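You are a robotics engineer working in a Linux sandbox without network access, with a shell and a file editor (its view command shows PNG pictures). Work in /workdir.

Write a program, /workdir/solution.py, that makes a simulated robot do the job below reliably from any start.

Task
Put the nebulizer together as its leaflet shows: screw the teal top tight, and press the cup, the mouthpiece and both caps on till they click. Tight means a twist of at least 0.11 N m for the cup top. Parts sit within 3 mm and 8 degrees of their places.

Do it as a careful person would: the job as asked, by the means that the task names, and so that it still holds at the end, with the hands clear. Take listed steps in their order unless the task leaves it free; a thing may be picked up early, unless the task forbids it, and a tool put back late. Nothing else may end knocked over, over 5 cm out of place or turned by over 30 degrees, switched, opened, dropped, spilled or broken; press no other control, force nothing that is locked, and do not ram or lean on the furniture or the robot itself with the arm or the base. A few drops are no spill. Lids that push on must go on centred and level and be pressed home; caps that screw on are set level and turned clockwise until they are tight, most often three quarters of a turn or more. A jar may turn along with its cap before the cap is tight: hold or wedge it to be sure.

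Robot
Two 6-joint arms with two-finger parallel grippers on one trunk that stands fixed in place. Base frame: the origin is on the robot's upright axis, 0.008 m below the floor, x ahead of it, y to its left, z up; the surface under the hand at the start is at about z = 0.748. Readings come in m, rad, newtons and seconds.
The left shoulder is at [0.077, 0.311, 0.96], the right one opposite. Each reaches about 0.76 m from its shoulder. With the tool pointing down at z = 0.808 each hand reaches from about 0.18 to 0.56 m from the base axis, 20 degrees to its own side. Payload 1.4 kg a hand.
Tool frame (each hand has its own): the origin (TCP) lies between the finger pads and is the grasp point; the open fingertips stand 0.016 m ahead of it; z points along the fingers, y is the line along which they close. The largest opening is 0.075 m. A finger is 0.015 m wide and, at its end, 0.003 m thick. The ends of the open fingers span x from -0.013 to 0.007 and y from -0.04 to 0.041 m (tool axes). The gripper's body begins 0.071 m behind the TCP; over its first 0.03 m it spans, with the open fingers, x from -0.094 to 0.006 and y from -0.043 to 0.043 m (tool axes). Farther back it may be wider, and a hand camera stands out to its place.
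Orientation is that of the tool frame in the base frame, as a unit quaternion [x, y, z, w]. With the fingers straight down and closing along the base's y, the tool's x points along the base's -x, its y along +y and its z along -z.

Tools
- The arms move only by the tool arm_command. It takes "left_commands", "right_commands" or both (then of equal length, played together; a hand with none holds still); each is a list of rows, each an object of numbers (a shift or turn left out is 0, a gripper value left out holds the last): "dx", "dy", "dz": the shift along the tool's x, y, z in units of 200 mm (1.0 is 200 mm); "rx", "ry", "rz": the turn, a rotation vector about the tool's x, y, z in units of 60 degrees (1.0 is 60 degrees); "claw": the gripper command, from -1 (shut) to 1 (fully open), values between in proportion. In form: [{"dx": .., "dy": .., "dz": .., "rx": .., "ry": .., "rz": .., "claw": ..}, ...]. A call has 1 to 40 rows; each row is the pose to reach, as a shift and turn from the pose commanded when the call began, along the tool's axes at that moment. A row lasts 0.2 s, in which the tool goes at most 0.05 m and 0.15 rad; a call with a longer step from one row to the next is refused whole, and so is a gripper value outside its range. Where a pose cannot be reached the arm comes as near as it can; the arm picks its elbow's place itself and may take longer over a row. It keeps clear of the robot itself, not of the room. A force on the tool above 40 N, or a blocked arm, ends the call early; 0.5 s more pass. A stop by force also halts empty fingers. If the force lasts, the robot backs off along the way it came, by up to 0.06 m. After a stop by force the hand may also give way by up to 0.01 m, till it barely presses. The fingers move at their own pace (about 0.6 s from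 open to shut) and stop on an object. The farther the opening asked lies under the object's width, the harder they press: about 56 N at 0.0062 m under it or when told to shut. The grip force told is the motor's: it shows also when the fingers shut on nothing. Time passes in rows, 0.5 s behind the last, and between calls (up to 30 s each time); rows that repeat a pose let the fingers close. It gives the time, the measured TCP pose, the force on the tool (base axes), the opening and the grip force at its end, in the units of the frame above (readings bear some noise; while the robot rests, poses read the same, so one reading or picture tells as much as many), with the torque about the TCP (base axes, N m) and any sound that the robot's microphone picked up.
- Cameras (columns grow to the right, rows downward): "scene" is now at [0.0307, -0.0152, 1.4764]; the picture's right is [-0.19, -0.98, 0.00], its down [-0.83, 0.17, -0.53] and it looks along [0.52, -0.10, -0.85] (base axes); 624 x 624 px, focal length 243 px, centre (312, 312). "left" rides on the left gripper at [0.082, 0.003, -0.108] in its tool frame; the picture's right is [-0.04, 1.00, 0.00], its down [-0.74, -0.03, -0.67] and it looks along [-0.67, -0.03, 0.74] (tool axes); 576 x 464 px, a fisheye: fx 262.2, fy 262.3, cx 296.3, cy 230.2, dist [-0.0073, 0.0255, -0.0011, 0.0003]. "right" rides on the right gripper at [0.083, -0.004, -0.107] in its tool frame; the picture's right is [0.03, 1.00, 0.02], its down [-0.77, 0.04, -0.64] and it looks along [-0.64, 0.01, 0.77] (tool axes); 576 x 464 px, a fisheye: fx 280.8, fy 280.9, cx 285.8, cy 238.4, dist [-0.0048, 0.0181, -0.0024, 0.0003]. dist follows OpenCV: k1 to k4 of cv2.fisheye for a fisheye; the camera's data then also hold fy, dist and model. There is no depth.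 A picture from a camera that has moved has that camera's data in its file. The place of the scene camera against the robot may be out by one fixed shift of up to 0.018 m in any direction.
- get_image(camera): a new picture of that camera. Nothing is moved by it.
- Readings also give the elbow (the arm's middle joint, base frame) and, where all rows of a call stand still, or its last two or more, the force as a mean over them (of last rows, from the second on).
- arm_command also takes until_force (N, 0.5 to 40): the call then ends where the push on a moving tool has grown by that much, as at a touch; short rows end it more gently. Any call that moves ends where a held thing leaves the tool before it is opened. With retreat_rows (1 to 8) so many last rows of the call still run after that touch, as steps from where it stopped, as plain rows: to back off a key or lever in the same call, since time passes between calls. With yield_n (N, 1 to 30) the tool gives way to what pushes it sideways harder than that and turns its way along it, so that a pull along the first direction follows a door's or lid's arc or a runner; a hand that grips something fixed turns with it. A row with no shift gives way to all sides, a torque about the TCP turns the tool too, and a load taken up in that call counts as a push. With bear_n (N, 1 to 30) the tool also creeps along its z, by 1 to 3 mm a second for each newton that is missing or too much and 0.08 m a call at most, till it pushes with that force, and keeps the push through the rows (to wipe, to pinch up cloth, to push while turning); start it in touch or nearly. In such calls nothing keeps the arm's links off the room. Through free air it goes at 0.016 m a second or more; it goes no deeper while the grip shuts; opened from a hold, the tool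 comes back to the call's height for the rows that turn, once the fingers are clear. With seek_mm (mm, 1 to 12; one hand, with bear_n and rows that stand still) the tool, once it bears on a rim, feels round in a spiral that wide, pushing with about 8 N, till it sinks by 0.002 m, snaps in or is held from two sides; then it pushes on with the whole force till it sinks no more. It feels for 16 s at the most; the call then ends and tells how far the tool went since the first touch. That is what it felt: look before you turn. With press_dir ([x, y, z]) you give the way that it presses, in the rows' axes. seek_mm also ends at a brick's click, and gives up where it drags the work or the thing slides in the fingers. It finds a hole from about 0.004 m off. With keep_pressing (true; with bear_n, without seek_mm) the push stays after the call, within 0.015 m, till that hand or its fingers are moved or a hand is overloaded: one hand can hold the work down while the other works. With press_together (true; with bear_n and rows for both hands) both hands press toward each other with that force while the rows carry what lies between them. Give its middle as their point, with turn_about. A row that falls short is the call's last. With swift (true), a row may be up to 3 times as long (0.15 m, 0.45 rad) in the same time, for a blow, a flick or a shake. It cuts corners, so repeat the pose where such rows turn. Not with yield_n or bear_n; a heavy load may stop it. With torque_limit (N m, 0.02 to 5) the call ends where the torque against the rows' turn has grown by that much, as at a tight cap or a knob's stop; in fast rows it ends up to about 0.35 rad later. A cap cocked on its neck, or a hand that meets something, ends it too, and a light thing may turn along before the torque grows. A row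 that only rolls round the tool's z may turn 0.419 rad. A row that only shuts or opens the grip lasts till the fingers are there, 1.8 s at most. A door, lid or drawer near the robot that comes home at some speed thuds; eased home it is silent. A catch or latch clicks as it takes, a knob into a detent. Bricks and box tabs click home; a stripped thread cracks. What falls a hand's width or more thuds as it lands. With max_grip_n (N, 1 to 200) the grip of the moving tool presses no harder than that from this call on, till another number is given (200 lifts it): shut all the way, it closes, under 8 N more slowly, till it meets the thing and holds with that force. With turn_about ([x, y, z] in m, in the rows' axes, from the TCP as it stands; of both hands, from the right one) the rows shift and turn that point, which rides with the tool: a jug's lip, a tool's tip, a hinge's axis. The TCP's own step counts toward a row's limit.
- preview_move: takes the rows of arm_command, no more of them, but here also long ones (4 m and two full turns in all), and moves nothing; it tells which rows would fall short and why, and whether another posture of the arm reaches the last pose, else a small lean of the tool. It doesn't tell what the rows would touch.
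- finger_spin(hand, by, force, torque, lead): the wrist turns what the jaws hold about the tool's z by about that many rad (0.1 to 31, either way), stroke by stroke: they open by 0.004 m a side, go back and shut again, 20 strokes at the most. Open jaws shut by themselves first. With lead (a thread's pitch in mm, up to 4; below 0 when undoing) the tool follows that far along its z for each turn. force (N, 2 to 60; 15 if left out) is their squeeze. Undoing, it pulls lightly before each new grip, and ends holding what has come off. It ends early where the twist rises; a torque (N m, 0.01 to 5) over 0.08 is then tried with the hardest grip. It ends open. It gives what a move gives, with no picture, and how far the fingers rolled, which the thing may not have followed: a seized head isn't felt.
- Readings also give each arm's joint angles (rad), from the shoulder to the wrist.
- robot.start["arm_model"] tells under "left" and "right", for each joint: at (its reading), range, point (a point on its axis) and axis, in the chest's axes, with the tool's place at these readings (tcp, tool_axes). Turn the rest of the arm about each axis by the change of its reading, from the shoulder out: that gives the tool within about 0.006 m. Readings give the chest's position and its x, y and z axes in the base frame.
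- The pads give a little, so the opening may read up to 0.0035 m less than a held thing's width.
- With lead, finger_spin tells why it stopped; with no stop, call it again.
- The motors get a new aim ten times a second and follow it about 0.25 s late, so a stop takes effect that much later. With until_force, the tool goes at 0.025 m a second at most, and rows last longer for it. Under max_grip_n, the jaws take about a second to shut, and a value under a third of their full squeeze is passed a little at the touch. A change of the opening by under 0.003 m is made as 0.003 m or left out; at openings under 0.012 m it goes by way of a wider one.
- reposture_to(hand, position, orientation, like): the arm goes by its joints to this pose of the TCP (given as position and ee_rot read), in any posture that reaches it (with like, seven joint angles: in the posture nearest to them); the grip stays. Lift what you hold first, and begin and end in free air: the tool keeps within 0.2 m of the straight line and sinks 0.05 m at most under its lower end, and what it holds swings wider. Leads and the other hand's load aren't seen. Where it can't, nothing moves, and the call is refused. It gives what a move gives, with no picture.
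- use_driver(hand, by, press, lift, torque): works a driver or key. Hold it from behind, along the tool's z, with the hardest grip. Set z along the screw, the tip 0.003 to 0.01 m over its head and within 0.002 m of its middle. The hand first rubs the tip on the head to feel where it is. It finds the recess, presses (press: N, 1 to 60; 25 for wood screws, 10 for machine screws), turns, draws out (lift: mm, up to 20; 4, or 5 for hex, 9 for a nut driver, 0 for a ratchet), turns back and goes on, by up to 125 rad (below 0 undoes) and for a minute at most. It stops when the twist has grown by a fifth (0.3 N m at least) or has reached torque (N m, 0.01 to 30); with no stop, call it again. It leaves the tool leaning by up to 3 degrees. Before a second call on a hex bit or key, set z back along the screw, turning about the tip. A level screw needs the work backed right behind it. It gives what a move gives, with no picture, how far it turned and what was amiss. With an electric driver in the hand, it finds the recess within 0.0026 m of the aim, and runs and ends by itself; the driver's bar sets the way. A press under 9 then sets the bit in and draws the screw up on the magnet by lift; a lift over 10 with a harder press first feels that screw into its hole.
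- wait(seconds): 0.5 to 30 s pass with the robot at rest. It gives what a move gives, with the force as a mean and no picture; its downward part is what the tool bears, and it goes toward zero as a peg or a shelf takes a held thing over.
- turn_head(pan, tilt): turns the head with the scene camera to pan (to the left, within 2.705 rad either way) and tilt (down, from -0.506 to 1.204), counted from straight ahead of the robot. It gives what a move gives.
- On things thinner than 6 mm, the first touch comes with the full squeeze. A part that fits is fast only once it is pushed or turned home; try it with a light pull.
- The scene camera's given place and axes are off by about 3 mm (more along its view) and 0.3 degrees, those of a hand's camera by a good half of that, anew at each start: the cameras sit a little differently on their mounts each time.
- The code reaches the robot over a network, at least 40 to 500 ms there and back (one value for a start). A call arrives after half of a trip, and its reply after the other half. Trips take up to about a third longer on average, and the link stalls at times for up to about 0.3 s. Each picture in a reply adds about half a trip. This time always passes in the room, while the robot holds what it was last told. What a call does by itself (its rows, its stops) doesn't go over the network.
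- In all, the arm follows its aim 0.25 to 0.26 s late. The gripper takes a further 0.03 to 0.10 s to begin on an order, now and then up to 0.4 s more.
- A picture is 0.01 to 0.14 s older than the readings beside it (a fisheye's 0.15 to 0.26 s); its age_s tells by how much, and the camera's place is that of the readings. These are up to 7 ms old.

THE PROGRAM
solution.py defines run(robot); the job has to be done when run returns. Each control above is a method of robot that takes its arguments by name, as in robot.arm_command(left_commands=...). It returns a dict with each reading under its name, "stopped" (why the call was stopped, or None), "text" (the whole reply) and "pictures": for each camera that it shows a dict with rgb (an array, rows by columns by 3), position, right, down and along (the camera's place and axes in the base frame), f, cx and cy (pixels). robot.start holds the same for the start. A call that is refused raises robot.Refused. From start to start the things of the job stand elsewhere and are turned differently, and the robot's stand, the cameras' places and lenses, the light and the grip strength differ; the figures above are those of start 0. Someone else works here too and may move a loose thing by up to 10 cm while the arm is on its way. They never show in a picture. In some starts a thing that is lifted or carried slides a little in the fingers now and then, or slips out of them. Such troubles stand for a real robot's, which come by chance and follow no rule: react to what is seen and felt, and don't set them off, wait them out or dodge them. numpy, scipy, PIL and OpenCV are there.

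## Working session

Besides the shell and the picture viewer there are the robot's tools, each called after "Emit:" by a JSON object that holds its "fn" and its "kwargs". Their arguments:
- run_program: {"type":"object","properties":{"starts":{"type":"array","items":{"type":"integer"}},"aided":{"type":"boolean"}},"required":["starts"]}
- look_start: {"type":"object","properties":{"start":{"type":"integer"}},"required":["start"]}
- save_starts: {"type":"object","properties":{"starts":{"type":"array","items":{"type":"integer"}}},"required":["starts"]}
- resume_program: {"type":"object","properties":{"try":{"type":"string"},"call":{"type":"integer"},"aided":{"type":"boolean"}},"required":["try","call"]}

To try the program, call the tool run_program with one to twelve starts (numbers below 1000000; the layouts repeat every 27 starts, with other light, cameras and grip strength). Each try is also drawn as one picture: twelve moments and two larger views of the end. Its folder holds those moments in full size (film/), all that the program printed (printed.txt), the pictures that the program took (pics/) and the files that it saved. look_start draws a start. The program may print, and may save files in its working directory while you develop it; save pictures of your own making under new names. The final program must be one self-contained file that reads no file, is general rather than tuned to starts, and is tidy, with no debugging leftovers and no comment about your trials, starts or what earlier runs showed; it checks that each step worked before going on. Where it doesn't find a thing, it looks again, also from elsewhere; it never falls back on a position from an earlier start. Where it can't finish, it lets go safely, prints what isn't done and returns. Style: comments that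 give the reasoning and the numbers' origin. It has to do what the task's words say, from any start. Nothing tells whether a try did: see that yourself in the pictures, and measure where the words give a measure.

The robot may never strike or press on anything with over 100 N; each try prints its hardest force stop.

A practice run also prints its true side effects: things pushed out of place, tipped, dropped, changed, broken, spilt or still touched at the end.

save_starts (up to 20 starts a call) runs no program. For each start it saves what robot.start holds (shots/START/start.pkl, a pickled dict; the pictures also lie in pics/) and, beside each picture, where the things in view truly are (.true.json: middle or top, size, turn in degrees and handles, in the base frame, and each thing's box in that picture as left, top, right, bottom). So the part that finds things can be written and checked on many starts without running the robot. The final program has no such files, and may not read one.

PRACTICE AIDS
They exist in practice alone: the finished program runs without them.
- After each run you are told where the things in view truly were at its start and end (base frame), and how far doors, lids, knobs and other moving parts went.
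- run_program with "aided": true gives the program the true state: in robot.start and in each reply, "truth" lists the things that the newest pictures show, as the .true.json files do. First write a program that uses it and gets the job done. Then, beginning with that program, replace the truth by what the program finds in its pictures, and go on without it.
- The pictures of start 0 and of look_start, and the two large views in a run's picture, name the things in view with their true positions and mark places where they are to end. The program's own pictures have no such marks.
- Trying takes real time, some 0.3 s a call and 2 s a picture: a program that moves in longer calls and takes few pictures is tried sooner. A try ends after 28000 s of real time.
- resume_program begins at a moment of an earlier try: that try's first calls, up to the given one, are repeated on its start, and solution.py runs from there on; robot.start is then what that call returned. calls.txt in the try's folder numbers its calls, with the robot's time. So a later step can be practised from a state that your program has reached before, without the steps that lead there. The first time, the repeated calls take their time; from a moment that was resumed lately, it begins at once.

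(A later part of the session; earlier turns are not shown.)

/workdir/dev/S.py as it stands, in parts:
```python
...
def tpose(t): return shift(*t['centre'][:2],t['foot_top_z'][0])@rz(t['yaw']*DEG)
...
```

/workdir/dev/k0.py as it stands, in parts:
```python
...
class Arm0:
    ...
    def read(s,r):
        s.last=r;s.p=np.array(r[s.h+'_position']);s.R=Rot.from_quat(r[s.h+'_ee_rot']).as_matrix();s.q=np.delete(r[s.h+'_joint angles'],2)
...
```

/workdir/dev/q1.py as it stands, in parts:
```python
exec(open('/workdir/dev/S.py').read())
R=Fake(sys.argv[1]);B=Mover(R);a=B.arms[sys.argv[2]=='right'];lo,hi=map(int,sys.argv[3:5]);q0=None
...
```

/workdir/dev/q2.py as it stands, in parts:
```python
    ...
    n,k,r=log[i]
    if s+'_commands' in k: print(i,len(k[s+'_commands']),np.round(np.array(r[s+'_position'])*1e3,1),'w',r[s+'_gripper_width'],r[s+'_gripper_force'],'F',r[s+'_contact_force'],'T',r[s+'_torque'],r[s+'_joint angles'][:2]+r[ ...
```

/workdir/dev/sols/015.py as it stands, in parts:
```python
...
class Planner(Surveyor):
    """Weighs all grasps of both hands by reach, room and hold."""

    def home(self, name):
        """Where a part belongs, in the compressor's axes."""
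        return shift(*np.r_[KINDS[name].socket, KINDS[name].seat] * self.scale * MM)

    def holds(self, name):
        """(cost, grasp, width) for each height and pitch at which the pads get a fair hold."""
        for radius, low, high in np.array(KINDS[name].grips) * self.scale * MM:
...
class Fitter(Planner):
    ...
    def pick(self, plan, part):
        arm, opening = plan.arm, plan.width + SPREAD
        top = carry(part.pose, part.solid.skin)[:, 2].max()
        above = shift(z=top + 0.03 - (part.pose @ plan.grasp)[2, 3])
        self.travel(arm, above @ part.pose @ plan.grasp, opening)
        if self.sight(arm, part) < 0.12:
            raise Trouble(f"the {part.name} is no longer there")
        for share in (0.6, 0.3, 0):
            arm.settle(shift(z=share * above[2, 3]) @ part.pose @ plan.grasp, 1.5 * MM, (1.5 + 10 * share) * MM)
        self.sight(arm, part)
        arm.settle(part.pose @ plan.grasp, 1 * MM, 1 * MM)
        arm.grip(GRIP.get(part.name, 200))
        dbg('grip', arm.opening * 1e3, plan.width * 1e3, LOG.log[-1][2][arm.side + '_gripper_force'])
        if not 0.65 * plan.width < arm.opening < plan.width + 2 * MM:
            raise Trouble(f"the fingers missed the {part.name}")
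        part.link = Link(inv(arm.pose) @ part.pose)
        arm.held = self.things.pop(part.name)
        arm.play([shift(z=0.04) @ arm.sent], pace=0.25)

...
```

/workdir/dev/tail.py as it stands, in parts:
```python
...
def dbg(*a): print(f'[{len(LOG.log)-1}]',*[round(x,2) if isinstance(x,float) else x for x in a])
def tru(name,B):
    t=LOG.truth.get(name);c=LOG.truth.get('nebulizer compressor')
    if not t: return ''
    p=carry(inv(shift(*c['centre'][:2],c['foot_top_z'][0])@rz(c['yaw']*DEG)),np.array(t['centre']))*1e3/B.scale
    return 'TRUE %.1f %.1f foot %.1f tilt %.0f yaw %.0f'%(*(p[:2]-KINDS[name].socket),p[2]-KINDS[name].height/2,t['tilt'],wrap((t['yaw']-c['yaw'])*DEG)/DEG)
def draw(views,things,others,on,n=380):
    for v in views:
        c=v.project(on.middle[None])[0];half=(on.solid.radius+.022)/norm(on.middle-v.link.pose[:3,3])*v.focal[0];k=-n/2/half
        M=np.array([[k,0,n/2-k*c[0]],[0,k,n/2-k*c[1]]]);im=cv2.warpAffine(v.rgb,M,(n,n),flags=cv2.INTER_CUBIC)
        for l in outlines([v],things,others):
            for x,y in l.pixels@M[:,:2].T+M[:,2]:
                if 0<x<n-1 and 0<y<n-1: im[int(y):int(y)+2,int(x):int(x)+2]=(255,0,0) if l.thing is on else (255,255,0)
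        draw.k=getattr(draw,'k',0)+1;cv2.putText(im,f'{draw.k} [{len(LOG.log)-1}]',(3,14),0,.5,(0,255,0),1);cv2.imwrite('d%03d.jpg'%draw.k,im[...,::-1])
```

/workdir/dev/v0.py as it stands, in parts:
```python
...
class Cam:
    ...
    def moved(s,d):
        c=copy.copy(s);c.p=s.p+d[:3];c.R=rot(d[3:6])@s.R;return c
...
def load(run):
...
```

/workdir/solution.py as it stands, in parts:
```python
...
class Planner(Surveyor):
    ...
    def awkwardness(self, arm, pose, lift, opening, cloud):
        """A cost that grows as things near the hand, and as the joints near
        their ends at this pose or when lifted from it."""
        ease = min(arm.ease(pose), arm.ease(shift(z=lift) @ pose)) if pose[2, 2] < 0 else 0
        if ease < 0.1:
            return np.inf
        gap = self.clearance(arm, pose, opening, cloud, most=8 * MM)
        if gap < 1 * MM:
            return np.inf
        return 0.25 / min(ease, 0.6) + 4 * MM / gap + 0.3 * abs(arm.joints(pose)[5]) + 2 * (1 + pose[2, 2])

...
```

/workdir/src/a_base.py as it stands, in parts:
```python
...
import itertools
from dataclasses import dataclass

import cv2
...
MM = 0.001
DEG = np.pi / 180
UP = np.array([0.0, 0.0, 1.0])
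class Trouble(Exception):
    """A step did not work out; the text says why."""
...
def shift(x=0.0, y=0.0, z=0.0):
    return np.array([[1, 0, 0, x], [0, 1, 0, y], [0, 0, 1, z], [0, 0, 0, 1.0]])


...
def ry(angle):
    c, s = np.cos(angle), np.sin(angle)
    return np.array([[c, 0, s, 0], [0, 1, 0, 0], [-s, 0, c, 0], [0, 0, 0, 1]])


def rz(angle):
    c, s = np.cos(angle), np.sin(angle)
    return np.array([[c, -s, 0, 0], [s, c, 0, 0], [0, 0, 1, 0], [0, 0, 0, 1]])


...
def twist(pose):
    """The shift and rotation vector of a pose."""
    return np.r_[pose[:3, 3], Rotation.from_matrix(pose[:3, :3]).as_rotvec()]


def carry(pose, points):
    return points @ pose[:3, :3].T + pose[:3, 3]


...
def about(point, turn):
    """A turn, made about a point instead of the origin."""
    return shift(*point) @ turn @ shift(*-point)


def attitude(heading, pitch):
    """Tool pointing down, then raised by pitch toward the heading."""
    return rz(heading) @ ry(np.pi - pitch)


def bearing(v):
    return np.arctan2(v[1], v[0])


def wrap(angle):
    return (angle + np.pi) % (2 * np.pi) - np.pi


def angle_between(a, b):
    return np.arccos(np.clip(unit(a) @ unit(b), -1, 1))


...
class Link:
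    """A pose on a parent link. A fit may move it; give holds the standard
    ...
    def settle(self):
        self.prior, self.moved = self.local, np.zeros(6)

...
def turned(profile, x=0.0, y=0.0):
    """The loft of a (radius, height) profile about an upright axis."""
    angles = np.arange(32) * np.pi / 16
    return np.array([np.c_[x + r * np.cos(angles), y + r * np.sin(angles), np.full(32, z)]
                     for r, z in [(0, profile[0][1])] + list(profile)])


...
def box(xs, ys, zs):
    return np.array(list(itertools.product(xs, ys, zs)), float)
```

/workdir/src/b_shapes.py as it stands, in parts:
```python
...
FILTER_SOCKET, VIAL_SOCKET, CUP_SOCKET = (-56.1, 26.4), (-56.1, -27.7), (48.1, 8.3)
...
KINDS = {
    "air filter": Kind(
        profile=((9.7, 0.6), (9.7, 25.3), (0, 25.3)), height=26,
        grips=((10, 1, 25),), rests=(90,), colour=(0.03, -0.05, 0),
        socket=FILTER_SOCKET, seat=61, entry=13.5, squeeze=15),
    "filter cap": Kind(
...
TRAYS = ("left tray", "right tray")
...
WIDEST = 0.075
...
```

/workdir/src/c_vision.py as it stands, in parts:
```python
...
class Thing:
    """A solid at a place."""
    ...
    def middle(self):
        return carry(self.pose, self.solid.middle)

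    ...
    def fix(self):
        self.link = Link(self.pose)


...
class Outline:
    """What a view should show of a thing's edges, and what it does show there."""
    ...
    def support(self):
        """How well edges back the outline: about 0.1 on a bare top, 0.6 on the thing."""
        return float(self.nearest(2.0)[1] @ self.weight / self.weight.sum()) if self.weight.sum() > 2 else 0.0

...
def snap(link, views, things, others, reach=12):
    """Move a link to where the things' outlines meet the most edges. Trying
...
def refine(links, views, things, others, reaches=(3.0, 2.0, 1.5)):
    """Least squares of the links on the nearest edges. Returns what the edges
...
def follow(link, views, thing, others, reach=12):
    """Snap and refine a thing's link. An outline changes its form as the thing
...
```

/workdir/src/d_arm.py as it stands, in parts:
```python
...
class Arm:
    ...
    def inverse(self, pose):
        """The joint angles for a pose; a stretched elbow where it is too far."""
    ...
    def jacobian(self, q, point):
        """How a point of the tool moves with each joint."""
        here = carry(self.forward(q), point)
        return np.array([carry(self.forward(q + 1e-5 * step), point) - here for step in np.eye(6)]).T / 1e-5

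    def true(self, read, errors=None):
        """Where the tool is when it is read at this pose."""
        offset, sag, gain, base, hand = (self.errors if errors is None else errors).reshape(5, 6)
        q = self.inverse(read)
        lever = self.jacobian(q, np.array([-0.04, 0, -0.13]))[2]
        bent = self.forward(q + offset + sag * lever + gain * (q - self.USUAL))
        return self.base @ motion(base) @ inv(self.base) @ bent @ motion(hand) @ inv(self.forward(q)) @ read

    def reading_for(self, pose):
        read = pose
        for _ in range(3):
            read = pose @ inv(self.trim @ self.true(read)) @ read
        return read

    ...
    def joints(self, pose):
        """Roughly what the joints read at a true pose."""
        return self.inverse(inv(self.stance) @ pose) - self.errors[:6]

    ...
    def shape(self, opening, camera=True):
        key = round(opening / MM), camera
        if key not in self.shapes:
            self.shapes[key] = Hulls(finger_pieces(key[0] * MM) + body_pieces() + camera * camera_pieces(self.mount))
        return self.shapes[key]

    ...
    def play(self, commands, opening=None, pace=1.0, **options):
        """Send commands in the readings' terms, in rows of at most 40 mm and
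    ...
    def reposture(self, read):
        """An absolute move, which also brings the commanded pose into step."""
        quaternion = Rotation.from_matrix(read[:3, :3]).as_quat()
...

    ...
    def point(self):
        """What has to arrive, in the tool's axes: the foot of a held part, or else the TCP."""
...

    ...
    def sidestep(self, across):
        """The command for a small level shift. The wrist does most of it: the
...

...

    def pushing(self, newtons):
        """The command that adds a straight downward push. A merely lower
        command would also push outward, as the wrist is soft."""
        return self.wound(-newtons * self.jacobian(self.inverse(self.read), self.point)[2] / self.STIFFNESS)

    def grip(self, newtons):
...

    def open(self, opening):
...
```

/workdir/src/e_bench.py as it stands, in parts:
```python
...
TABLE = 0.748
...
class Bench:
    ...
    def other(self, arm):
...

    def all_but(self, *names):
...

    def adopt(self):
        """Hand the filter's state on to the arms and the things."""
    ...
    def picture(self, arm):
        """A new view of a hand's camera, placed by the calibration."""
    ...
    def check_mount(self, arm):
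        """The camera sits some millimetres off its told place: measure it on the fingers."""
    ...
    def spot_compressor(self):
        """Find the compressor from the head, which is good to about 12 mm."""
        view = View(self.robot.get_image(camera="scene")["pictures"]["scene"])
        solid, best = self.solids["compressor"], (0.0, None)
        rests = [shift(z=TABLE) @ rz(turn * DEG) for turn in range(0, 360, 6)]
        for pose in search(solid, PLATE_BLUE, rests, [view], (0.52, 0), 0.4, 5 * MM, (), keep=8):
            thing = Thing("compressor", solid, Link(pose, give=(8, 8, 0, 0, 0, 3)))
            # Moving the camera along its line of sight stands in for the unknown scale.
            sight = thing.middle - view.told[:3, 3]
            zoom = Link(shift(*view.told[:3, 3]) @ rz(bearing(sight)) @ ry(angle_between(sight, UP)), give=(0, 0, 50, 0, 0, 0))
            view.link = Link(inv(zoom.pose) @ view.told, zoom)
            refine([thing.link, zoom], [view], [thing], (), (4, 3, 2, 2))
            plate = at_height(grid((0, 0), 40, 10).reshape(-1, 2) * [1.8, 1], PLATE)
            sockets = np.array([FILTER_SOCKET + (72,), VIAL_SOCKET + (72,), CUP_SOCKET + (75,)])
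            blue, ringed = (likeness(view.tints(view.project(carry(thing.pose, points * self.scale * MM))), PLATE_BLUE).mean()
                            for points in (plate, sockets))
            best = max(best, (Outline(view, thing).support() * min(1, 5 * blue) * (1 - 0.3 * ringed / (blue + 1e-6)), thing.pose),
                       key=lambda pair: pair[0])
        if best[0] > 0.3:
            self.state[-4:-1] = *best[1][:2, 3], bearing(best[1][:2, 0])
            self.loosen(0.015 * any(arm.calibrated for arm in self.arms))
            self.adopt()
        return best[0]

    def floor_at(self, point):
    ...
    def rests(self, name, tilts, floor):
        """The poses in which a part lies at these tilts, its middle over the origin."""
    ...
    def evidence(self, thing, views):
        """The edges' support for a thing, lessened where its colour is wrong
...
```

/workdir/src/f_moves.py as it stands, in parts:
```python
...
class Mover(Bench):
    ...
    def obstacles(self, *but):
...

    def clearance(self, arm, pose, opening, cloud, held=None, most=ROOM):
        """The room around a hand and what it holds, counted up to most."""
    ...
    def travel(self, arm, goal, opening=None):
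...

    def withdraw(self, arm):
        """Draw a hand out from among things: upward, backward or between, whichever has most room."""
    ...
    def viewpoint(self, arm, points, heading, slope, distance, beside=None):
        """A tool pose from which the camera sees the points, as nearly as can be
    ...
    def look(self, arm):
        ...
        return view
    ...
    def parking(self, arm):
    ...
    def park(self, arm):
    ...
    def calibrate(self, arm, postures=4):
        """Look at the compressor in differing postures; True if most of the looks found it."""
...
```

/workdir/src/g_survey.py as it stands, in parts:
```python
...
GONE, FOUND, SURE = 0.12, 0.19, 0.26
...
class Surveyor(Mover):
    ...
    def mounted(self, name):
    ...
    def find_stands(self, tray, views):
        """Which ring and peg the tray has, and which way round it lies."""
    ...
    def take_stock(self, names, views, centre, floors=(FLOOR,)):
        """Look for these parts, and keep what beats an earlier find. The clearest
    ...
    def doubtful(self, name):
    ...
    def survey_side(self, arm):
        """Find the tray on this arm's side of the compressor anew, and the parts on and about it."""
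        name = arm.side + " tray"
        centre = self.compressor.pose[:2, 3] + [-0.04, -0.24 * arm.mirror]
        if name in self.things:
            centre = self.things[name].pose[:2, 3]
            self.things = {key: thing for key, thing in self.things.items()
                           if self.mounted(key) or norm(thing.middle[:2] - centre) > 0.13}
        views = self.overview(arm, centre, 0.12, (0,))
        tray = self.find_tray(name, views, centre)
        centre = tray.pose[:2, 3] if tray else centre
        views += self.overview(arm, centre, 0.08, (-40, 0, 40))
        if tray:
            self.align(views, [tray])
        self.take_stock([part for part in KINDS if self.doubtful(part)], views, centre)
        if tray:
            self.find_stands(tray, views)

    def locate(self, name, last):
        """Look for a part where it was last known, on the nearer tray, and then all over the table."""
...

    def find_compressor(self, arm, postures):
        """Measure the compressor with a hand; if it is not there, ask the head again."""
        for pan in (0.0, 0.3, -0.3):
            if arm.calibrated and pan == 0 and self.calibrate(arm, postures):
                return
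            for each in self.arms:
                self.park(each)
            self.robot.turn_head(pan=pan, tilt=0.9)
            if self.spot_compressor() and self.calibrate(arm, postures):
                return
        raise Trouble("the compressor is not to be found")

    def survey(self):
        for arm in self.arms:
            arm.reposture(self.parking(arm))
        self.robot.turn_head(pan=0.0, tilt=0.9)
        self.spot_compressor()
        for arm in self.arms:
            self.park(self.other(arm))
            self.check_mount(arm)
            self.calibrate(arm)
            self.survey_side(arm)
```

```bash
cd /workdir; python - <<'E'
import sys;sys.path.insert(0,'dev');from ed import *
cut('g_survey.py','    def find_compressor(',None,'''    def find_compressor(self, arm, postures):
        """Measure the compressor with a hand; the head tells where to look if need be."""
        if any(each.calibrated for each in self.arms) and self.calibrate(arm, postures):
            return
        for pan in (0.0, 0.3, -0.3):
            for each in self.arms:
                self.park(each)
            self.robot.turn_head(pan=pan, tilt=0.9)
            if self.spot_compressor() and self.calibrate(arm, postures):
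                return
        raise Trouble("the compressor is not to be found")

    def survey(self):
        for arm in self.arms:
            arm.reposture(self.parking(arm))
            self.check_mount(arm)
        for arm in self.arms:
            self.park(self.other(arm))
            self.find_compressor(arm, 4)
            self.survey_side(arm)
''')
ed('e_bench.py','        return best[0]\n','        return best[0] > 0.3\n')
E
cat > src/h_plans.py <<'E'


# ------------------------------------------------------------ choosing a grasp

SPREAD = 0.016      # the fingers pass a part this much wider than it is
RELEASE = 0.008     # and open this much wider to let go
SPINS = [rz(turn * DEG) for turn in range(0, 360, 15)]


@dataclass
class Hold:
    """One way to hold a part."""
    arm: Arm
    pinch: np.ndarray   # on the part's axis between the pads, with y along their closing line
    pitch: float        # of the fingers against that axis
    width: float        # of the part there
    cost: float

    @property
    def grasp(self):
        """The tool in the part's axes. The part's axis runs through the middle
        of the pads and leaves them at the fingertips."""
        return self.pinch @ attitude(0, self.pitch) @ shift((1 + 4 * np.sin(self.pitch)) * MM, 0, -7 * MM)


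class Planner(Surveyor):
    """Weighs all grasps of both hands by reach, room and hold."""

    def home(self, name):
        """Where a part belongs, on what takes it as last measured."""
        kind = KINDS[name]
        pose = self.compressor.pose @ shift(*np.r_[kind.socket, kind.seat] * self.scale * MM)
        if kind.onto:
            under = self.things[kind.onto]
            pose[:2, 3] = carry(under.pose, UP * under.solid.high[2])[:2]
        return pose

    def holds(self, arm, name):
        """Each height and pitch at which the pads get a fair hold."""
        for radius, low, high in np.array(KINDS[name].grips) * self.scale * MM:
            wall = np.outer(np.arange(low, high, 0.5 * MM), UP)
            for height, pitch in itertools.product(np.arange(low + 3.5 * MM, high + 6 * MM, 2.5 * MM), range(-175, 176, 7)):
                hold = Hold(arm, shift(z=height), pitch * DEG, 2 * radius, 0.0)
                x, _, z = carry(inv(hold.grasp), wall).T / MM
                touching = 0.5 * np.sum((abs(z) < 15) & (x < 6) & (x > 0.75 * z - 17))
                if touching >= 4:
                    yield replace(hold, cost=12 / touching)

    def awkwardness(self, arm, pose, lift, opening, cloud):
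        """A cost that grows as things near the hand, and as the joints near
        their ends at this pose or when lifted from it."""
        ease = min(arm.ease(pose), arm.ease(shift(z=lift) @ pose)) if pose[2, 2] < 0 else 0
        if ease < 0.1:
            return np.inf
        gap = self.clearance(arm, pose, opening, cloud, most=8 * MM)
        if gap < 1 * MM:
            return np.inf
        return 0.25 / min(ease, 0.6) + 4 * MM / gap + 0.3 * abs(arm.joints(pose)[5]) + 2 * (1 + pose[2, 2])

    def putting(self, name, hold, grasp, target, cloud):
        """The cost of arriving at a target, for each spin."""
        lift = KINDS[name].entry * MM + 0.035
        return np.array([self.awkwardness(hold.arm, target @ spin @ grasp, lift, hold.width + RELEASE, cloud) for spin in SPINS])

    def snagging(self, name, hold, grasp):
        """A cost for fingers that shut close to a wider piece of the part: they would turn it."""
        skin = self.solids[name].skin
        wider = skin[norm(skin[:, :2], axis=1) > hold.width / 2 + 0.7 * MM]
        gap = hold.arm.shape(hold.width).gap(carry(inv(grasp), wider), 6 * MM)
        return 3 * MM / gap if gap > 1 * MM else np.inf

    def plan(self, name, pose, target):
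        """The best hold to take a part from a pose to a target, or None. A round
        part may arrive turned any way."""
        cloud, best = self.obstacles(name), None
        near = [cloud[norm(cloud - end[:3, 3], axis=1) < 0.22] for end in (pose, target)]
        for hold in itertools.chain(*(self.holds(arm, name) for arm in self.arms)):
            grasp = hold.grasp
            taking = np.array([self.awkwardness(hold.arm, pose @ spin @ grasp, 0.06, hold.width + SPREAD, near[0]) for spin in SPINS])
            for k in np.flatnonzero(taking < np.inf):
                taking[k] += hold.cost + self.snagging(name, hold, SPINS[k] @ grasp)
            least = best.cost if best else np.inf
            if taking.min() < least:
                putting = self.putting(name, hold, grasp, target, near[1])
                costs = taking + (putting if KINDS[name].spout else putting.min())
                if costs.min() < least:
                    best = replace(hold, pinch=SPINS[costs.argmin()] @ hold.pinch, cost=costs.min())
        return best

    def best_spin(self, arm, target):
        """How the held part is best turned about its axis at a target."""
        name = arm.held.name
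        costs = self.putting(name, arm.hold, inv(arm.held.pose), target, self.obstacles())[:1 if KINDS[name].spout else None]
        return SPINS[costs.argmin()] if costs.min() < np.inf else None

    def lay_bys(self, name, arm):
        """Poses in which a part can rest on a bare place of the table near an arm."""
        cloud = self.obstacles(name)[:, :2]
        spot = max(itertools.product(np.arange(0.33, 0.5, 0.02), np.arange(-0.4, 0.4, 0.02)),
                   key=lambda at: min(norm(cloud - at, axis=1).min(), 0.11) - 0.1 * abs(at[1] + 0.1 * arm.mirror))
        # The mouthpiece and the cup stand too shakily.
        tilts = [tilt for tilt in (0,) * (KINDS[name].height < 50) + KINDS[name].rests if tilt != 180]
        return [shift(*spot) @ rest for tilt in tilts for rest in self.rests(name, [tilt], TABLE)[::4]]

    def plan_detour(self, name):
        """(cost, hold, pose) to put a part down so that it can be taken home from there."""
        part, ways = self.things[name], [(np.inf, None, None)]
        for between in self.lay_bys(name, self.arms[int(part.middle[1] < 0)]):
            first = self.plan(name, part.pose, between)
            second = first and self.plan(name, between, self.home(name))
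            if second:
                ways.append((max(first.cost, second.cost) + 0.3 * min(first.cost, second.cost), first, between))
        return min(ways, key=lambda way: way[0])
E
cat > src/i_hands.py <<'E'


# ------------------------------------------------------- taking and leaving parts

IN_HAND = np.array([2, 0.4, 2, 1, 4, 5])        # the pads leave a part free to slide and pitch, and to roll
AT_REST = np.array([1.5, 1.5, 0.5, 1, 1, 3])
MOUNTED = np.array([0.5, 0.5, 1.5, 1, 1, 3])


class Handler(Planner):
    """Takes parts, measures them and lets them down."""

    def measure(self, arm, part, watched=False, slack=1):
        """Fit the hand and a part to a new picture, and to one of the other hand
        if that is watching. Returns the evidence for the part."""
        views = [self.picture(each) for each in (arm, self.other(arm))[:1 + watched]]
        local, at_home = part.link.local, watched or self.mounted(part.name)
        spun = [1] * 5 + [bool(KINDS[part.name].spout)]
        if part is arm.held:
            pivot = Link(local @ arm.hold.pinch, views[0].tool, IN_HAND * spun * [slack, 1, slack, 1, slack, slack])
        else:
            pivot = Link(shift(*carry(local, part.solid.middle)), part.link.parent, MOUNTED * spun if at_home else AT_REST)
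        twin = Thing(part.name, part.solid, Link(inv(pivot.local) @ local, pivot))
        others = self.all_but(part.name) + [twin]
        marks = [thing for thing in self.all_but(part.name, *TRAYS)
                 if (self.mounted(thing.name) if at_home else norm(thing.middle - twin.middle) < 0.3)]
        for view in views:
            view.tool.give = 2 * view.tool.give
            standing = marks + [twin] * (part is not arm.held)
            snap(view.tool, [view], standing, others, 16)
            refine([view.tool], [view], standing, others)
        line = Outline(views[-1], self.compressor, others)
        if line.share > 0.3 and line.support() < 0.4:
            raise Trouble("the compressor is no longer where it was")
        if watched:
            views[1].blockers[1][0].link = views[0].tool
        follow(pivot, views, twin, others, 12 * slack + 4)
        refine([view.tool for view in views] + [pivot] + [thing.link for thing in marks if thing.link.give.any()],
               views, marks + [twin], others)
        part.link.settle()
        part.link.prior = pivot.local @ twin.link.local
        for view in views:
            view.arm.trim = view.tool.pose @ inv(view.arm.true(view.read))
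        dbg('ms', np.array([self.evidence(twin, [v]) for v in views] + [line.support()]), *[(v.tool.moved[:3] * 3).round(1) for v in views], (pivot.moved * pivot.give / np.repeat([MM, DEG], 3)).round(1), own(twin, self), tru(part.name, self))
        draw(views, [twin] + marks, others, twin)
        return self.evidence(twin, views)

    def track(self, arm, watched=False):
        """Measure the held part, and search wider if it has slid in the fingers."""
        part = arm.held
        if self.measure(arm, part, watched) < FOUND and self.measure(arm, part, watched, slack=3) < GONE:
            raise Trouble(f"the {part.name} is not to be made out in the fingers")

    def shut_on(self, hold, part, newtons):
        arm = hold.arm
        arm.hold = hold
        arm.grip(newtons)
        dbg('grip', arm.opening * 1e3, hold.width * 1e3, LOG.log[-1][2][arm.side + '_gripper_force'])
        # The foam filter gives a quarter of its width.
        if not 0.55 * hold.width < arm.opening < hold.width + 2.5 * MM:
            raise Trouble(f"the fingers missed the {part.name}")

    def take_hold(self, hold, part, newtons):
        """Come down on a part from above, looking at it on the way, and grip it."""
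        arm = hold.arm
        above = carry(part.pose, part.solid.skin)[:, 2].max() + 0.03 - (part.pose @ hold.grasp)[2, 3]
        self.park(self.other(arm))
        self.travel(arm, shift(z=above) @ part.pose @ hold.grasp, hold.width + SPREAD)
        for shares in ((0.6, 0.3, 0), (0,)):
            if self.measure(arm, part) < GONE:
                raise Trouble(f"the {part.name} is no longer where it was")
            for share in shares:
                arm.settle(shift(z=share * above) @ part.pose @ hold.grasp, (1.2 + share) * MM, (1.2 + 10 * share) * MM)
        self.shut_on(hold, part, newtons)

    def pick(self, hold, part):
        arm = hold.arm
        self.take_hold(hold, part, KINDS[part.name].squeeze)
        # The pads have brought the part's axis into their middle plane.
        pinch = inv(arm.pose) @ part.pose @ hold.pinch
        pinch = shift(pinch[0, 3], 0, pinch[2, 3]) @ ry(np.arctan2(pinch[0, 2], pinch[2, 2]))
        part.link = Link(pinch @ inv(hold.pinch))
        arm.held = self.things.pop(part.name)
        self.withdraw(arm)
        self.track(arm)

    def lower(self, arm, goal, entry, enough):
        """Let the held part down toward a goal, past a rim at entry above it.
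        Where it stays higher than enough, rub it about with a push of a few
        newtons until it drops in."""
        stalled, rubs = 0.0, 0
        for _ in range(40):
            miss = arm.miss(goal)
            height = -miss[2]
            if height < 1.5 * MM or (stalled > 8 * MM and (height < enough or rubs == 3)):
                break
            if stalled > 8 * MM:
                rubs, step = rubs + 1, 0.0
                turns = np.linspace(0, 6 * np.pi, 30)
                circles = (1.5 + rubs) * MM * np.sin(turns / 6)[:, None] * np.c_[np.cos(turns), np.sin(turns)]
                arm.play([arm.sidestep(miss[:2] + circle) for circle in circles])
            else:
                near_rim = abs(height - entry - 1.5 * MM) < 2.5 * MM
                step = 0.0 if near_rim and norm(miss[:2]) > 1.0 * MM else 2 * MM if height > entry - 3 * MM else min(4 * MM, height)
                arm.play([shift(z=-step) @ arm.sidestep(0.7 * miss[:2] * (norm(miss[:2]) > 0.4 * MM))])
            stalled = max(0.0, stalled + step - 1.3 * (height + arm.miss(goal)[2]))
        dbg('lowered', _, 'rubs', rubs, 'stalled', stalled * 1e3, arm.miss(goal) * 1e3, tru(arm.held.name, self))

    def let_go(self, arm):
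        arm.held = arm.hold = None
        arm.open(arm.opening + RELEASE + 4 * MM)
        self.withdraw(arm)

    def set_down(self, arm, poses):
        """Put the held part on the table, in the first of these poses that the hand reaches."""
        part = arm.held
        for pose in poses:
            spin = self.best_spin(arm, pose)
            if spin is not None:
                self.park(self.other(arm))
                self.travel(arm, shift(z=0.03) @ pose @ spin @ inv(part.pose))
                self.measure(arm, part)
                goal = pose @ spin @ inv(part.pose)
                arm.settle(shift(z=0.01) @ goal, 3 * MM, 3 * MM)
                # Aim 5 mm too low, so that it is the table that ends the move.
                self.lower(arm, shift(z=-5 * MM) @ goal, -0.01, 0.02)
                part.link, part.evidence = Link(arm.pose @ part.pose), 0.0
                self.things[part.name] = part
                return self.let_go(arm)
        raise Trouble(f"the {part.name} cannot be put down")
E
cat > src/j_fit.py <<'E'


# ---------------------------------------------------------------- fitting parts

LEAD = 3 * MM       # of the cup's thread, which takes two turns and a half
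TIGHT_SEAT = 110.6  # the height in mm of the cup top's foot when it is tight
TWIST = 0.14        # N m beyond the joints' friction: a quarter over the 0.11 that is asked
# Grip times width. The pads slip at about 0.6 of it, 0.33 N m, which spares the thread.
SCREW_GRIP = 0.55


class Fitter(Handler):
    """Puts the parts in their places and makes them fast."""

    def offset(self, part, pose):
        """How far a part at this pose is from home: sideways, upward, and turned."""
        at = inv(self.home(part.name)) @ pose
        turn = norm(twist(at)[3:]) if KINDS[part.name].spout else angle_between(at[:3, 2], UP)
        return norm(at[:2, 3]), at[2, 3], turn

    def post_watcher(self, arm, tool, point):
        """Have the other hand look at a point across this hand's own line of sight."""
        watcher = self.other(arm)
        facing, sight = self.facing(watcher, point), bearing(point[:2] - (tool @ arm.mount)[:2, 3])
        swing = min((wrap(sight + side * 80 * DEG - facing) for side in (1, -1)), key=abs)
        points = point + box((-0.025, 0.025), (-0.025, 0.025), (-0.03, 0, 0.02))
        before = self.compressor.pose
        self.travel(watcher, self.viewpoint(watcher, points, facing + swing, 20 * DEG, 0.22, tool), WIDEST)
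        if self.look(watcher).registered is False or norm((self.compressor.pose - before)[:2, 3]) > 0.01:
            raise Trouble("the compressor is no longer where it was")

    def insert(self, arm, spin):
        """Carry the held part over its place, line it up and let it down. The fingers stay on it."""
        part, kind = arm.held, KINDS[arm.held.name]
        entry = kind.entry * self.scale * MM

        def tool_at(height):
            return shift(z=height) @ self.home(part.name) @ spin @ inv(part.pose)

        self.post_watcher(arm, tool_at(entry), self.home(part.name)[:3, 3] + entry * UP)
        self.track(arm)
        self.travel(arm, tool_at(entry + 0.025))
        for height, across in ((0.012, 1.5), (0.005, 0.8)):
            self.track(arm, watched=True)
            arm.settle(tool_at(entry + height), across * MM, 2.5 * MM)
        self.track(arm, watched=True)
        # A push fit binds some millimetres in; the other parts go all the way by themselves.
        enough = entry - 3 * MM if kind.clicks else min(3 * MM, entry / 2)
        arm.heard = ""
        self.lower(arm, tool_at(0), entry, enough)
        self.measure(arm, part, watched=True)
        aside, above, turn = self.offset(part, arm.pose @ part.pose)
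        if "snap" not in arm.heard and (aside > 2.5 * MM or above > enough + 1 * MM or turn > 7 * DEG):
            raise Trouble(f"the {part.name} has not gone into its place")
        part.link = Link(inv(self.compressor.pose) @ shift(z=max(above, 0)) @ self.home(part.name) @ spin, self.compressor.link, MOUNTED)
        self.things[part.name], arm.held = part, None

    def press(self, arm, part):
        """Push harder and harder until it clicks. A fit takes up to 25 N, and
        the joints' friction swallows about a sixth of the push."""
        rest = arm.sent
        for _ in range(7):
            if "snap" in arm.heard:
                break
            arm.play([arm.pushing(5, carry(inv(arm.pose), part.pose[:3, 3]))] * 2, pace=0.25)
            dbg('p', _ * 5 + 5, (arm.read - rest)[:3, 3] * 1e3, arm.force)
        arm.play([rest], pace=0.5)
        if "snap" not in arm.heard:
            raise Trouble(f"the {part.name} has not clicked")
        part.link.prior[2, 3] = KINDS[part.name].seat * self.scale * MM

    def swing_range(self, hold, top):
        """How far the hand can swing about the cup's axis, clockwise and the other way."""
        cloud = self.obstacles(*(name for name, kind in KINDS.items() if kind.socket == CUP_SOCKET))

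        def free(angle):
            pose = top.pose @ rz(angle) @ hold.grasp
            return hold.arm.ease(pose) > 0.2 and self.clearance(hold.arm, pose, hold.width + SPREAD, cloud) > 0.012

        return [max(itertools.takewhile(free, way * np.arange(0, 76, 5) * DEG), key=abs, default=0.0) for way in (-1, 1)]

    def swing_of(self, hold, top):
        return bearing((inv(top.pose) @ hold.arm.pose @ inv(hold.grasp))[:2, 0])

    def stroke(self, hold, top, end):
        """Turn the gripped top until the hand is swung to end or the twist stops it.
        Returns the angle turned, and whether it was stopped."""
        arm, start, stopped = hold.arm, self.swing_of(hold, top), False
        angles = np.linspace(0, end - start, 2 + int(abs(end - start) / (4 * DEG)))[1:]
        # 4 mm too low bears on the thread with about 2 N.
        arc = [shift(z=-4 * MM) @ arm.reading_for(about(top.pose[:3, 3], rz(angle)) @ arm.pose) for angle in angles]
        try:
            arm.play(arc + arc[-1:], torque_limit=TWIST)
        except Stopped:
            stopped = True
        angle = self.swing_of(hold, top) - start
        top.link.prior = shift(z=LEAD * angle / (2 * np.pi)) @ top.link.prior
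        dbg('stroke', start / DEG, angle / DEG, stopped, 'T', arm.torque, 'F', arm.force, 'w', arm.opening * 1e3)
        return angle, stopped

    def regrip(self, hold, top, swing):
        """Open, swing the hand back about the top, measure both and grip again."""
        arm = hold.arm
        arm.open(hold.width + SPREAD)
        dbg('opened', twist(inv(arm.sent) @ arm.read) * np.repeat([1e3, 1 / DEG], 3))
        arc = [arm.reading_for(shift(z=3 * MM) @ top.pose @ rz(angle) @ hold.grasp)
               for angle in np.linspace(self.swing_of(hold, top), swing, 25)]
        arm.play(arc + arc[-1:])
        dbg('swung', twist(inv(arm.sent) @ arm.read) * np.repeat([1e3, 1 / DEG], 3))
        if self.measure(arm, top) < GONE:
            raise Trouble(f"the {top.name} is no longer where it was")
        arm.settle(top.pose @ rz(swing) @ hold.grasp, 1.5 * MM, 1.5 * MM)
        self.shut_on(hold, top, SCREW_GRIP / hold.width)

    def screw(self, arm, top):
        """Turn the top clockwise, stroke by stroke, until the twist stops two
        strokes in a row. The hand cannot reach it straight from above, so it
        swings about the cup's axis instead of its own."""
        hold, total, stops = arm.hold, 0.0, 0
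        self.park(self.other(arm))
        last, first = self.swing_range(hold, top)
        self.shut_on(hold, top, SCREW_GRIP / hold.width)
        for _ in range(40):
            angle, stopped = self.stroke(hold, top, last)
            total, stops = total - angle, stops + 1 if stopped else 0
            if (stops > 1 and -angle < 30 * DEG) or total > 9 * np.pi:
                break
            self.regrip(hold, top, first)
        if stops and top.link.local[2, 3] < (TIGHT_SEAT * self.scale + 2.5) * MM:
            return
        # Stiff too high up, it is cocked on its thread: take it off for a new start.
        total = 2 * np.pi * ((KINDS[top.name].seat * self.scale * MM - top.link.local[2, 3]) / LEAD + 0.4)
        for _ in range(int(total / max(first - last, 0.5)) + 1):
            self.regrip(hold, top, last)
            self.stroke(hold, top, first)
        top.fix()
        raise Trouble(f"the {top.name} has not run down its thread")
E
cat > src/z_run.py <<'E'


# ---------------------------------------------------------------------- the job

ATTEMPTS = 7        # for each step
AWKWARD = 11.0      # a hold's cost from which it pays to lay the part down in between


class Job(Fitter):
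    """The leaflet's steps, each checked, and taken up again after trouble."""

    def fetch(self, name):
        """Get a part into a hand in such a way that it can go home."""
        if self.doubtful(name):
            self.locate(name, self.last_seen[name])
        hold = self.plan(name, self.things[name].pose, self.home(name))
        dbg('==', name, hold and (hold.arm.side, round(hold.pitch / DEG), round(float(hold.pinch[2, 3] * 1e3)), round(float(hold.cost), 1)))
        if hold is None or hold.cost > AWKWARD:
            cost, first, between = self.plan_detour(name)
            dbg('detour', cost)
            if cost < (hold.cost if hold else np.inf):
                self.pick(first, self.things[name])
                self.set_down(first.arm, [between] + self.lay_bys(name, first.arm))
                self.locate(name, self.things[name].middle[:2])
                hold = self.plan(name, self.things[name].pose, self.home(name))
        if hold is None:
            raise Trouble(f"the {name} cannot be taken as it lies")
        self.pick(hold, self.things[name])
        return hold.arm

    def fit(self, name):
        """One attempt at a step, from whatever state the last one left."""
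        kind = KINDS[name]
        if not self.mounted(name):
            arm = next((arm for arm in self.arms if arm.held), None) or self.fetch(name)
            spin = self.best_spin(arm, self.home(name))
            self.misses[name] += 1
            if spin is None or self.misses[name] % 4 == 0:
                self.set_down(arm, self.lay_bys(name, arm))
                raise Trouble(f"the {name} needs another hold")
            self.insert(arm, spin)
        else:
            part = self.things[name]
            hold = self.plan(name, part.pose, part.pose)
            if hold is None:
                raise Trouble(f"the {name} cannot be reached")
            arm = hold.arm
            self.take_hold(hold, part, kind.squeeze)
        part = self.things[name]
        if kind.clicks:
            self.press(arm, part)
        elif name == "cup top":
            self.screw(arm, part)
        self.let_go(arm)
        self.resync(arm)
        if self.measure(arm, part, watched=name != "cup top") < GONE:
            raise Trouble(f"the {name} has not stayed in its place")

    def resync(self, arm):
        if not arm.in_step:
            before = arm.read
            arm.reposture(arm.read)
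            dbg('resync', twist(inv(before) @ arm.read) * np.repeat([1e3, 1 / DEG], 3))


def run(robot):
    job = Job(robot)
    job.last_seen = dict.fromkeys(KINDS, np.array([0.5, -0.2]))
    job.misses = dict.fromkeys(KINDS, 0)
    job.survey()
    job.last_seen.update({name: thing.middle[:2] for name, thing in job.things.items()})
    for name in list(KINDS)[3:]:
        job.fit(name)
    for arm in job.arms:
        job.park(arm)
E
python - <<'E'
import sys;sys.path.insert(0,'/workdir/dev');from ed import *
ed('a_base.py','import dataclass\n','import dataclass, replace\n')
ed('d_arm.py','def pushing(self, newtons):','def pushing(self, newtons, point):','''adds a straight downward push. A merely lower
        command''','''adds a straight downward push at a point of the tool.
        A merely lower command''','self.jacobian(self.inverse(self.read), self.point)[2] / self.STIFFNESS','self.jacobian(self.inverse(self.read), point)[2] / self.STIFFNESS')
cut('/workdir/dev/tail.py','def tru(','def draw(','''def tru(name,B):
    t=LOG.truth.get(name);c=LOG.truth.get('nebulizer compressor')
    if not t: return ''
    p=carry(inv(shift(*c['centre'][:2],c['foot_top_z'][0])@rz(c['yaw']*DEG)),np.array(t['centre']))*1e3/B.scale
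    return 'T %.1f %.1f %.1f t%.0f y%.0f'%(*(p[:2]-KINDS[name].socket),p[2]-KINDS[name].height/2,t['tilt'],wrap((t['yaw']-c['yaw'])*DEG)/DEG)
def own(t,B):
    k=KINDS[t.name];P=inv(B.compressor.pose)@t.pose;p=carry(P,np.array([0,-21*bool(k.spout),k.height/2])*B.scale*MM)*1e3/B.scale
    return 'E %.1f %.1f %.1f t%.0f y%.0f'%(*(p[:2]-k.socket),p[2]-k.height/2,angle_between(P[:3,2],UP)/DEG,bearing(P[:2,0])/DEG)
''')
E
cat > dev/t7.py <<'E'
exec(open('/workdir/dev/S.py').read())
def dbg(*a):pass
for run in sys.argv[1:]:
    B,out=pickle.load(open(f'/tmp/sv_{run}.pkl','rb'));B.__class__=Planner;t0=time.time();o=''
    for s,(V,t,T) in out.items():
        B.take_stock([n for n in KINDS if B.doubtful(n)],V,t.pose[:2,3]);B.find_stands(t,V)
        if s=='left': o+='L%d '%sum(n in KINDS for n in B.things)
    for n in KINDS:
        x=B.things.get(n);tr=carry(B.compressor.pose@inv(tpose(T['nebulizer compressor'])),np.array(T[n]['centre']))
        o+=' NONE' if x is None else ' %.2f%s'%(x.evidence,'' if norm((x.middle-tr)[:2])<.012 and abs(angle_between(x.pose[:3,2],UP)/DEG-T[n]['tilt'])<25 else ' BAD')
    print(run,o,round(time.time()-t0),'s')
    pickle.dump(B,open(f'/tmp/b_{run}.pkl','wb'))
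E
cat > dev/t8.py <<'E'
exec(open('/workdir/dev/S.py').read())
d=lambda p:'NONE' if p is None else f'{p.arm.side[0]}{p.cost:.1f}/h{p.pinch[2,3]*1e3:.0f}/a{p.pitch/DEG:.0f}'
for run in sys.argv[1:]:
    B=pickle.load(open(f'/tmp/b_{run}.pkl','rb'));o=run[9:];t0=time.time();B.adopt()
    for n in KINDS:
        p=B.plan(n,B.things[n].pose,B.home(n));o+=' '+d(p)
        if p is None or p.cost>11: c,f,b=B.plan_detour(n);o+=f' (detour {c:.1f} {d(f)})'
        B.things[n].link=Link(inv(B.compressor.pose)@B.home(n),B.compressor.link)
    print(o,round(time.time()-t0),'s')
E
cat > dev/all.sh <<'E'
cd /workdir; export OMP_NUM_THREADS=1 OPENBLAS_NUM_THREADS=1
A="009_start1 010_start27 010_start31 010_start32 010_start34 010_start36";B="010_start12 010_start21 010_start44 010_start8 010_start15"
(python dev/$1 $A & python dev/$1 $B; wait)
E
chmod +x dev/all.sh; dev/all.sh t7.py
```

```text
010_start12 L4  0.46 0.46 0.45 0.35 0.52 0.39 0.46 0.61 38 s
010_start21 L4  0.46 0.45 0.40 0.34 0.53 0.41 0.34 0.59 31 s
010_start44 L4  0.46 0.48 0.36 0.38 0.58 0.42 0.35 0.58 31 s
010_start8 L4  0.43 0.43 0.41 0.34 0.54 0.34 0.34 0.45 30 s
010_start15 L4  0.43 0.49 0.41 0.38 0.55 0.38 0.34 0.47 37 s
009_start1 L4  0.47 0.46 0.43 0.24 0.56 0.31 0.29 0.59 32 s
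010_start27 L4  0.44 0.45 0.42 0.34 0.48 0.38 0.34 0.59 36 s
010_start31 L4  0.40 0.47 0.44 0.28 0.53 0.42 0.33 0.60 35 s
010_start32 L4  0.43 0.43 0.39 0.37 0.53 0.44 0.41 0.53 34 s
010_start34 L4  0.46 0.44 0.35 0.29 0.53 0.35 0.40 0.57 37 s
010_start36 L5  0.43 0.41 0.45 0.29 0.54 0.37 0.31 0.55 30 s
```

```bash
cd /workdir; python - <<'E'
import sys;sys.path.insert(0,'/workdir/dev');from ed import *
ed('g_survey.py','[part for part in KINDS if self.doubtful(part)]','[part for part in KINDS if not self.mounted(part)]')
E
dev/all.sh t8.py
```

```text
12 r5.9/h30/a28 l3.9/h22/a35 l4.1/h35/a28 r8.5/h27/a-56 r5.3/h50/a49 r4.3/h12/a21 r9.0/h15/a-56 r4.5/h15/a28 19 s
21 l6.1/h27/a35 l3.9/h22/a35 l4.3/h32/a28 r5.8/h29/a-42 l5.6/h44/a42 r4.7/h40/a28 r5.9/h42/a28 r5.0/h14/a28 16 s
44 l5.4/h30/a35 l3.8/h22/a28 l3.8/h32/a21 r3.1/h35/a21 l5.1/h47/a42 r4.6/h43/a21 r4.9/h40/a28 r4.6/h15/a28 20 s
8 r5.9/h30/a35 r4.1/h25/a42 l4.8/h35/a42 r3.1/h31/a21 r5.4/h49/a49 r4.7/h42/a28 r4.7/h37/a28 r5.4/h17/a35 17 s
15 l5.7/h27/a21 l3.7/h22/a28 l3.9/h32/a21 r3.7/h31/a42 l5.1/h46/a42 r5.2/h15/a42 r5.7/h45/a49 r5.3/h15/a49 18 s
1 l6.4/h29/a49 l4.4/h22/a42 l4.6/h32/a35 r9.6/h42/a84 r5.7/h44/a49 r4.8/h40/a21 r5.8/h42/a28 r4.9/h14/a28 16 s
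27 l6.0/h27/a35 l3.9/h24/a35 l4.2/h29/a21 r5.7/h49/a-56 l5.5/h44/a42 r4.7/h12/a21 r5.1/h39/a28 r5.3/h14/a28 17 s
31 l5.6/h27/a28 l3.7/h22/a28 l4.0/h29/a21 r5.9/h37/a-35 l5.4/h42/a42 r5.2/h43/a42 r5.1/h39/a42 r5.7/h17/a42 16 s
32 l5.9/h27/a35 l3.9/h22/a35 l4.1/h29/a21 r3.3/h30/a28 l5.7/h47/a49 r5.1/h40/a28 NONE (detour inf NONE) r5.1/h14/a35 72 s
34 l5.1/h27/a21 l3.4/h19/a21 l3.8/h29/a14 r3.2/h30/a21 l5.2/h48/a42 r4.5/h12/a21 NONE (detour inf NONE) r4.9/h12/a28 99 s
36 l5.6/h27/a21 l3.3/h22/a21 l3.8/h32/a14 r6.1/h40/a84 l5.3/h48/a42 r5.2/h44/a42 r5.4/h39/a42 r5.7/h17/a42 18 s
```

```bash
cd /workdir; cat > /tmp/t9.py <<'E'
exec(open('/workdir/dev/S.py').read())
B=pickle.load(open(f'/tmp/b_{sys.argv[1]}.pkl','rb'));B.adopt();n='mouthpiece'
for m in list(KINDS)[:6]: B.things[m].link=Link(inv(B.compressor.pose)@B.home(m),B.compressor.link)
P=B.things[n].pose;print(P,B.home(n)[:3,3],bearing(B.home(n)[:2,0])/DEG,B.scale);c=B.obstacles(n)
best={}
for h in B.holds(B.arms[1],n):
    s=B.snagging(n,h,SPINS[0]@h.grasp)
    if s<np.inf and 30<abs(h.pitch/DEG)<100:
        k=(round(h.pitch/DEG),round(h.width*1e3),h.pinch[2,3]>.03)
        if k not in best or best[k][0]>s+h.cost: best[k]=(s+h.cost,h)
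for k,(s,h) in sorted(best.items(),key=lambda p:p[0][::-1]):
    if k[0]%14: continue
    o=''
    for sp in (0,12):
        g=SPINS[sp]@h.grasp;a=h.arm
        o+=' | take e%.2f g%.0f put'%(a.ease(P@g),B.clearance(a,P@g,h.width+SPREAD,c)*1e3)+''.join(' e%.2f'%x.ease(B.home(n)@g) for x in B.arms)+' g%.0f'%(B.clearance(a,B.home(n)@g,h.width+RELEASE,c)*1e3)
    print(k[:2],'h%.0f c%.1f'%(h.pinch[2,3]*1e3,s),o)
E
python /tmp/t9.py 010_start34;python /tmp/t9.py 010_start32
```

```text
[[-0.01  0.02 -1.    0.57]
 [-0.01  1.    0.02 -0.22]
 [ 1.    0.01 -0.01  0.77]
 [ 0.    0.    0.    1.  ]] [ 0.51 -0.05  0.88] -81.95029687003469 0.9831370073939621
(-98, 28) h12 c1.4  | take e-0.19 g9 put e-1.29 e-0.73 g-8 | take e-2.17 g-194 put e-0.85 e-1.39 g-31
(-84, 28) h12 c1.5  | take e0.11 g10 put e-1.08 e0.03 g-2 | take e-0.93 g-205 put e-0.93 e-1.09 g-13
(-70, 28) h9 c1.6  | take e0.81 g10 put e-0.88 e0.28 g-1 | take e-0.93 g-213 put e-0.57 e-0.82 g-11
(-56, 28) h7 c1.9  | take e1.20 g9 put e-0.69 e0.41 g-2 | take e-0.94 g-208 put e-0.35 e-0.61 g-8
(-42, 28) h4 c3.5  | take e1.14 g9 put e-0.51 e0.37 g-2 | take e-0.96 g-188 put e-0.25 e-0.44 g-2
(84, 28) h4 c2.2  | take e-0.96 g-197 put e0.50 e-1.21 g-9 | take e-0.87 g9 put e-1.19 e0.04 g-2
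(98, 28) h7 c1.7  | take e-2.08 g-207 put e-0.03 e-1.51 g-5 | take e-0.89 g9 put e-1.40 e-0.83 g-2
(-42, 28) h47 c5.3  | take e0.94 g8 put e-0.57 e0.30 g14 | take e-0.94 g-189 put e-0.25 e-0.51 g14
[[-0.03  1.   -0.08  0.59]
 [-0.03  0.08  1.   -0.23]
 [ 1.    0.03  0.02  0.76]
 [ 0.    0.    0.    1.  ]] [ 0.54 -0.06  0.88] -88.99290246980033 0.959645669127342
(-98, 27) h9 c1.5  | take e0.08 g2 put e-1.38 e-0.46 g-9 | take e-2.13 g-197 put e-0.80 e-1.27 g-31
(-84, 27) h9 c1.5  | take e0.12 g2 put e-1.13 e-0.34 g-2 | take e-2.12 g-209 put e-0.78 e-0.99 g-15
(-70, 27) h9 c1.6  | take e-0.03 g2 put e-0.90 e0.20 g-1 | take e-2.09 g-215 put e-0.31 e-0.74 g-11
(-56, 27) h7 c1.9  | take e-0.19 g-5 put e-0.69 e0.29 g-2 | take e-2.03 g-207 put e-0.09 e-0.53 g-8
(-42, 27) h4 c3.8  | take e-0.19 g-4 put e-0.51 e0.30 g-2 | take e-1.92 g-186 put e0.00 e-0.36 g-2
(84, 27) h4 c2.3  | take e-2.12 g-198 put e0.31 e-1.11 g-12 | take e-0.19 g3 put e-1.23 e0.14 g-2
(98, 27) h4 c1.7  | take e-2.14 g-207 put e0.22 e-1.38 g-6 | take e0.10 g3 put e-1.48 e-0.50 g-2
```

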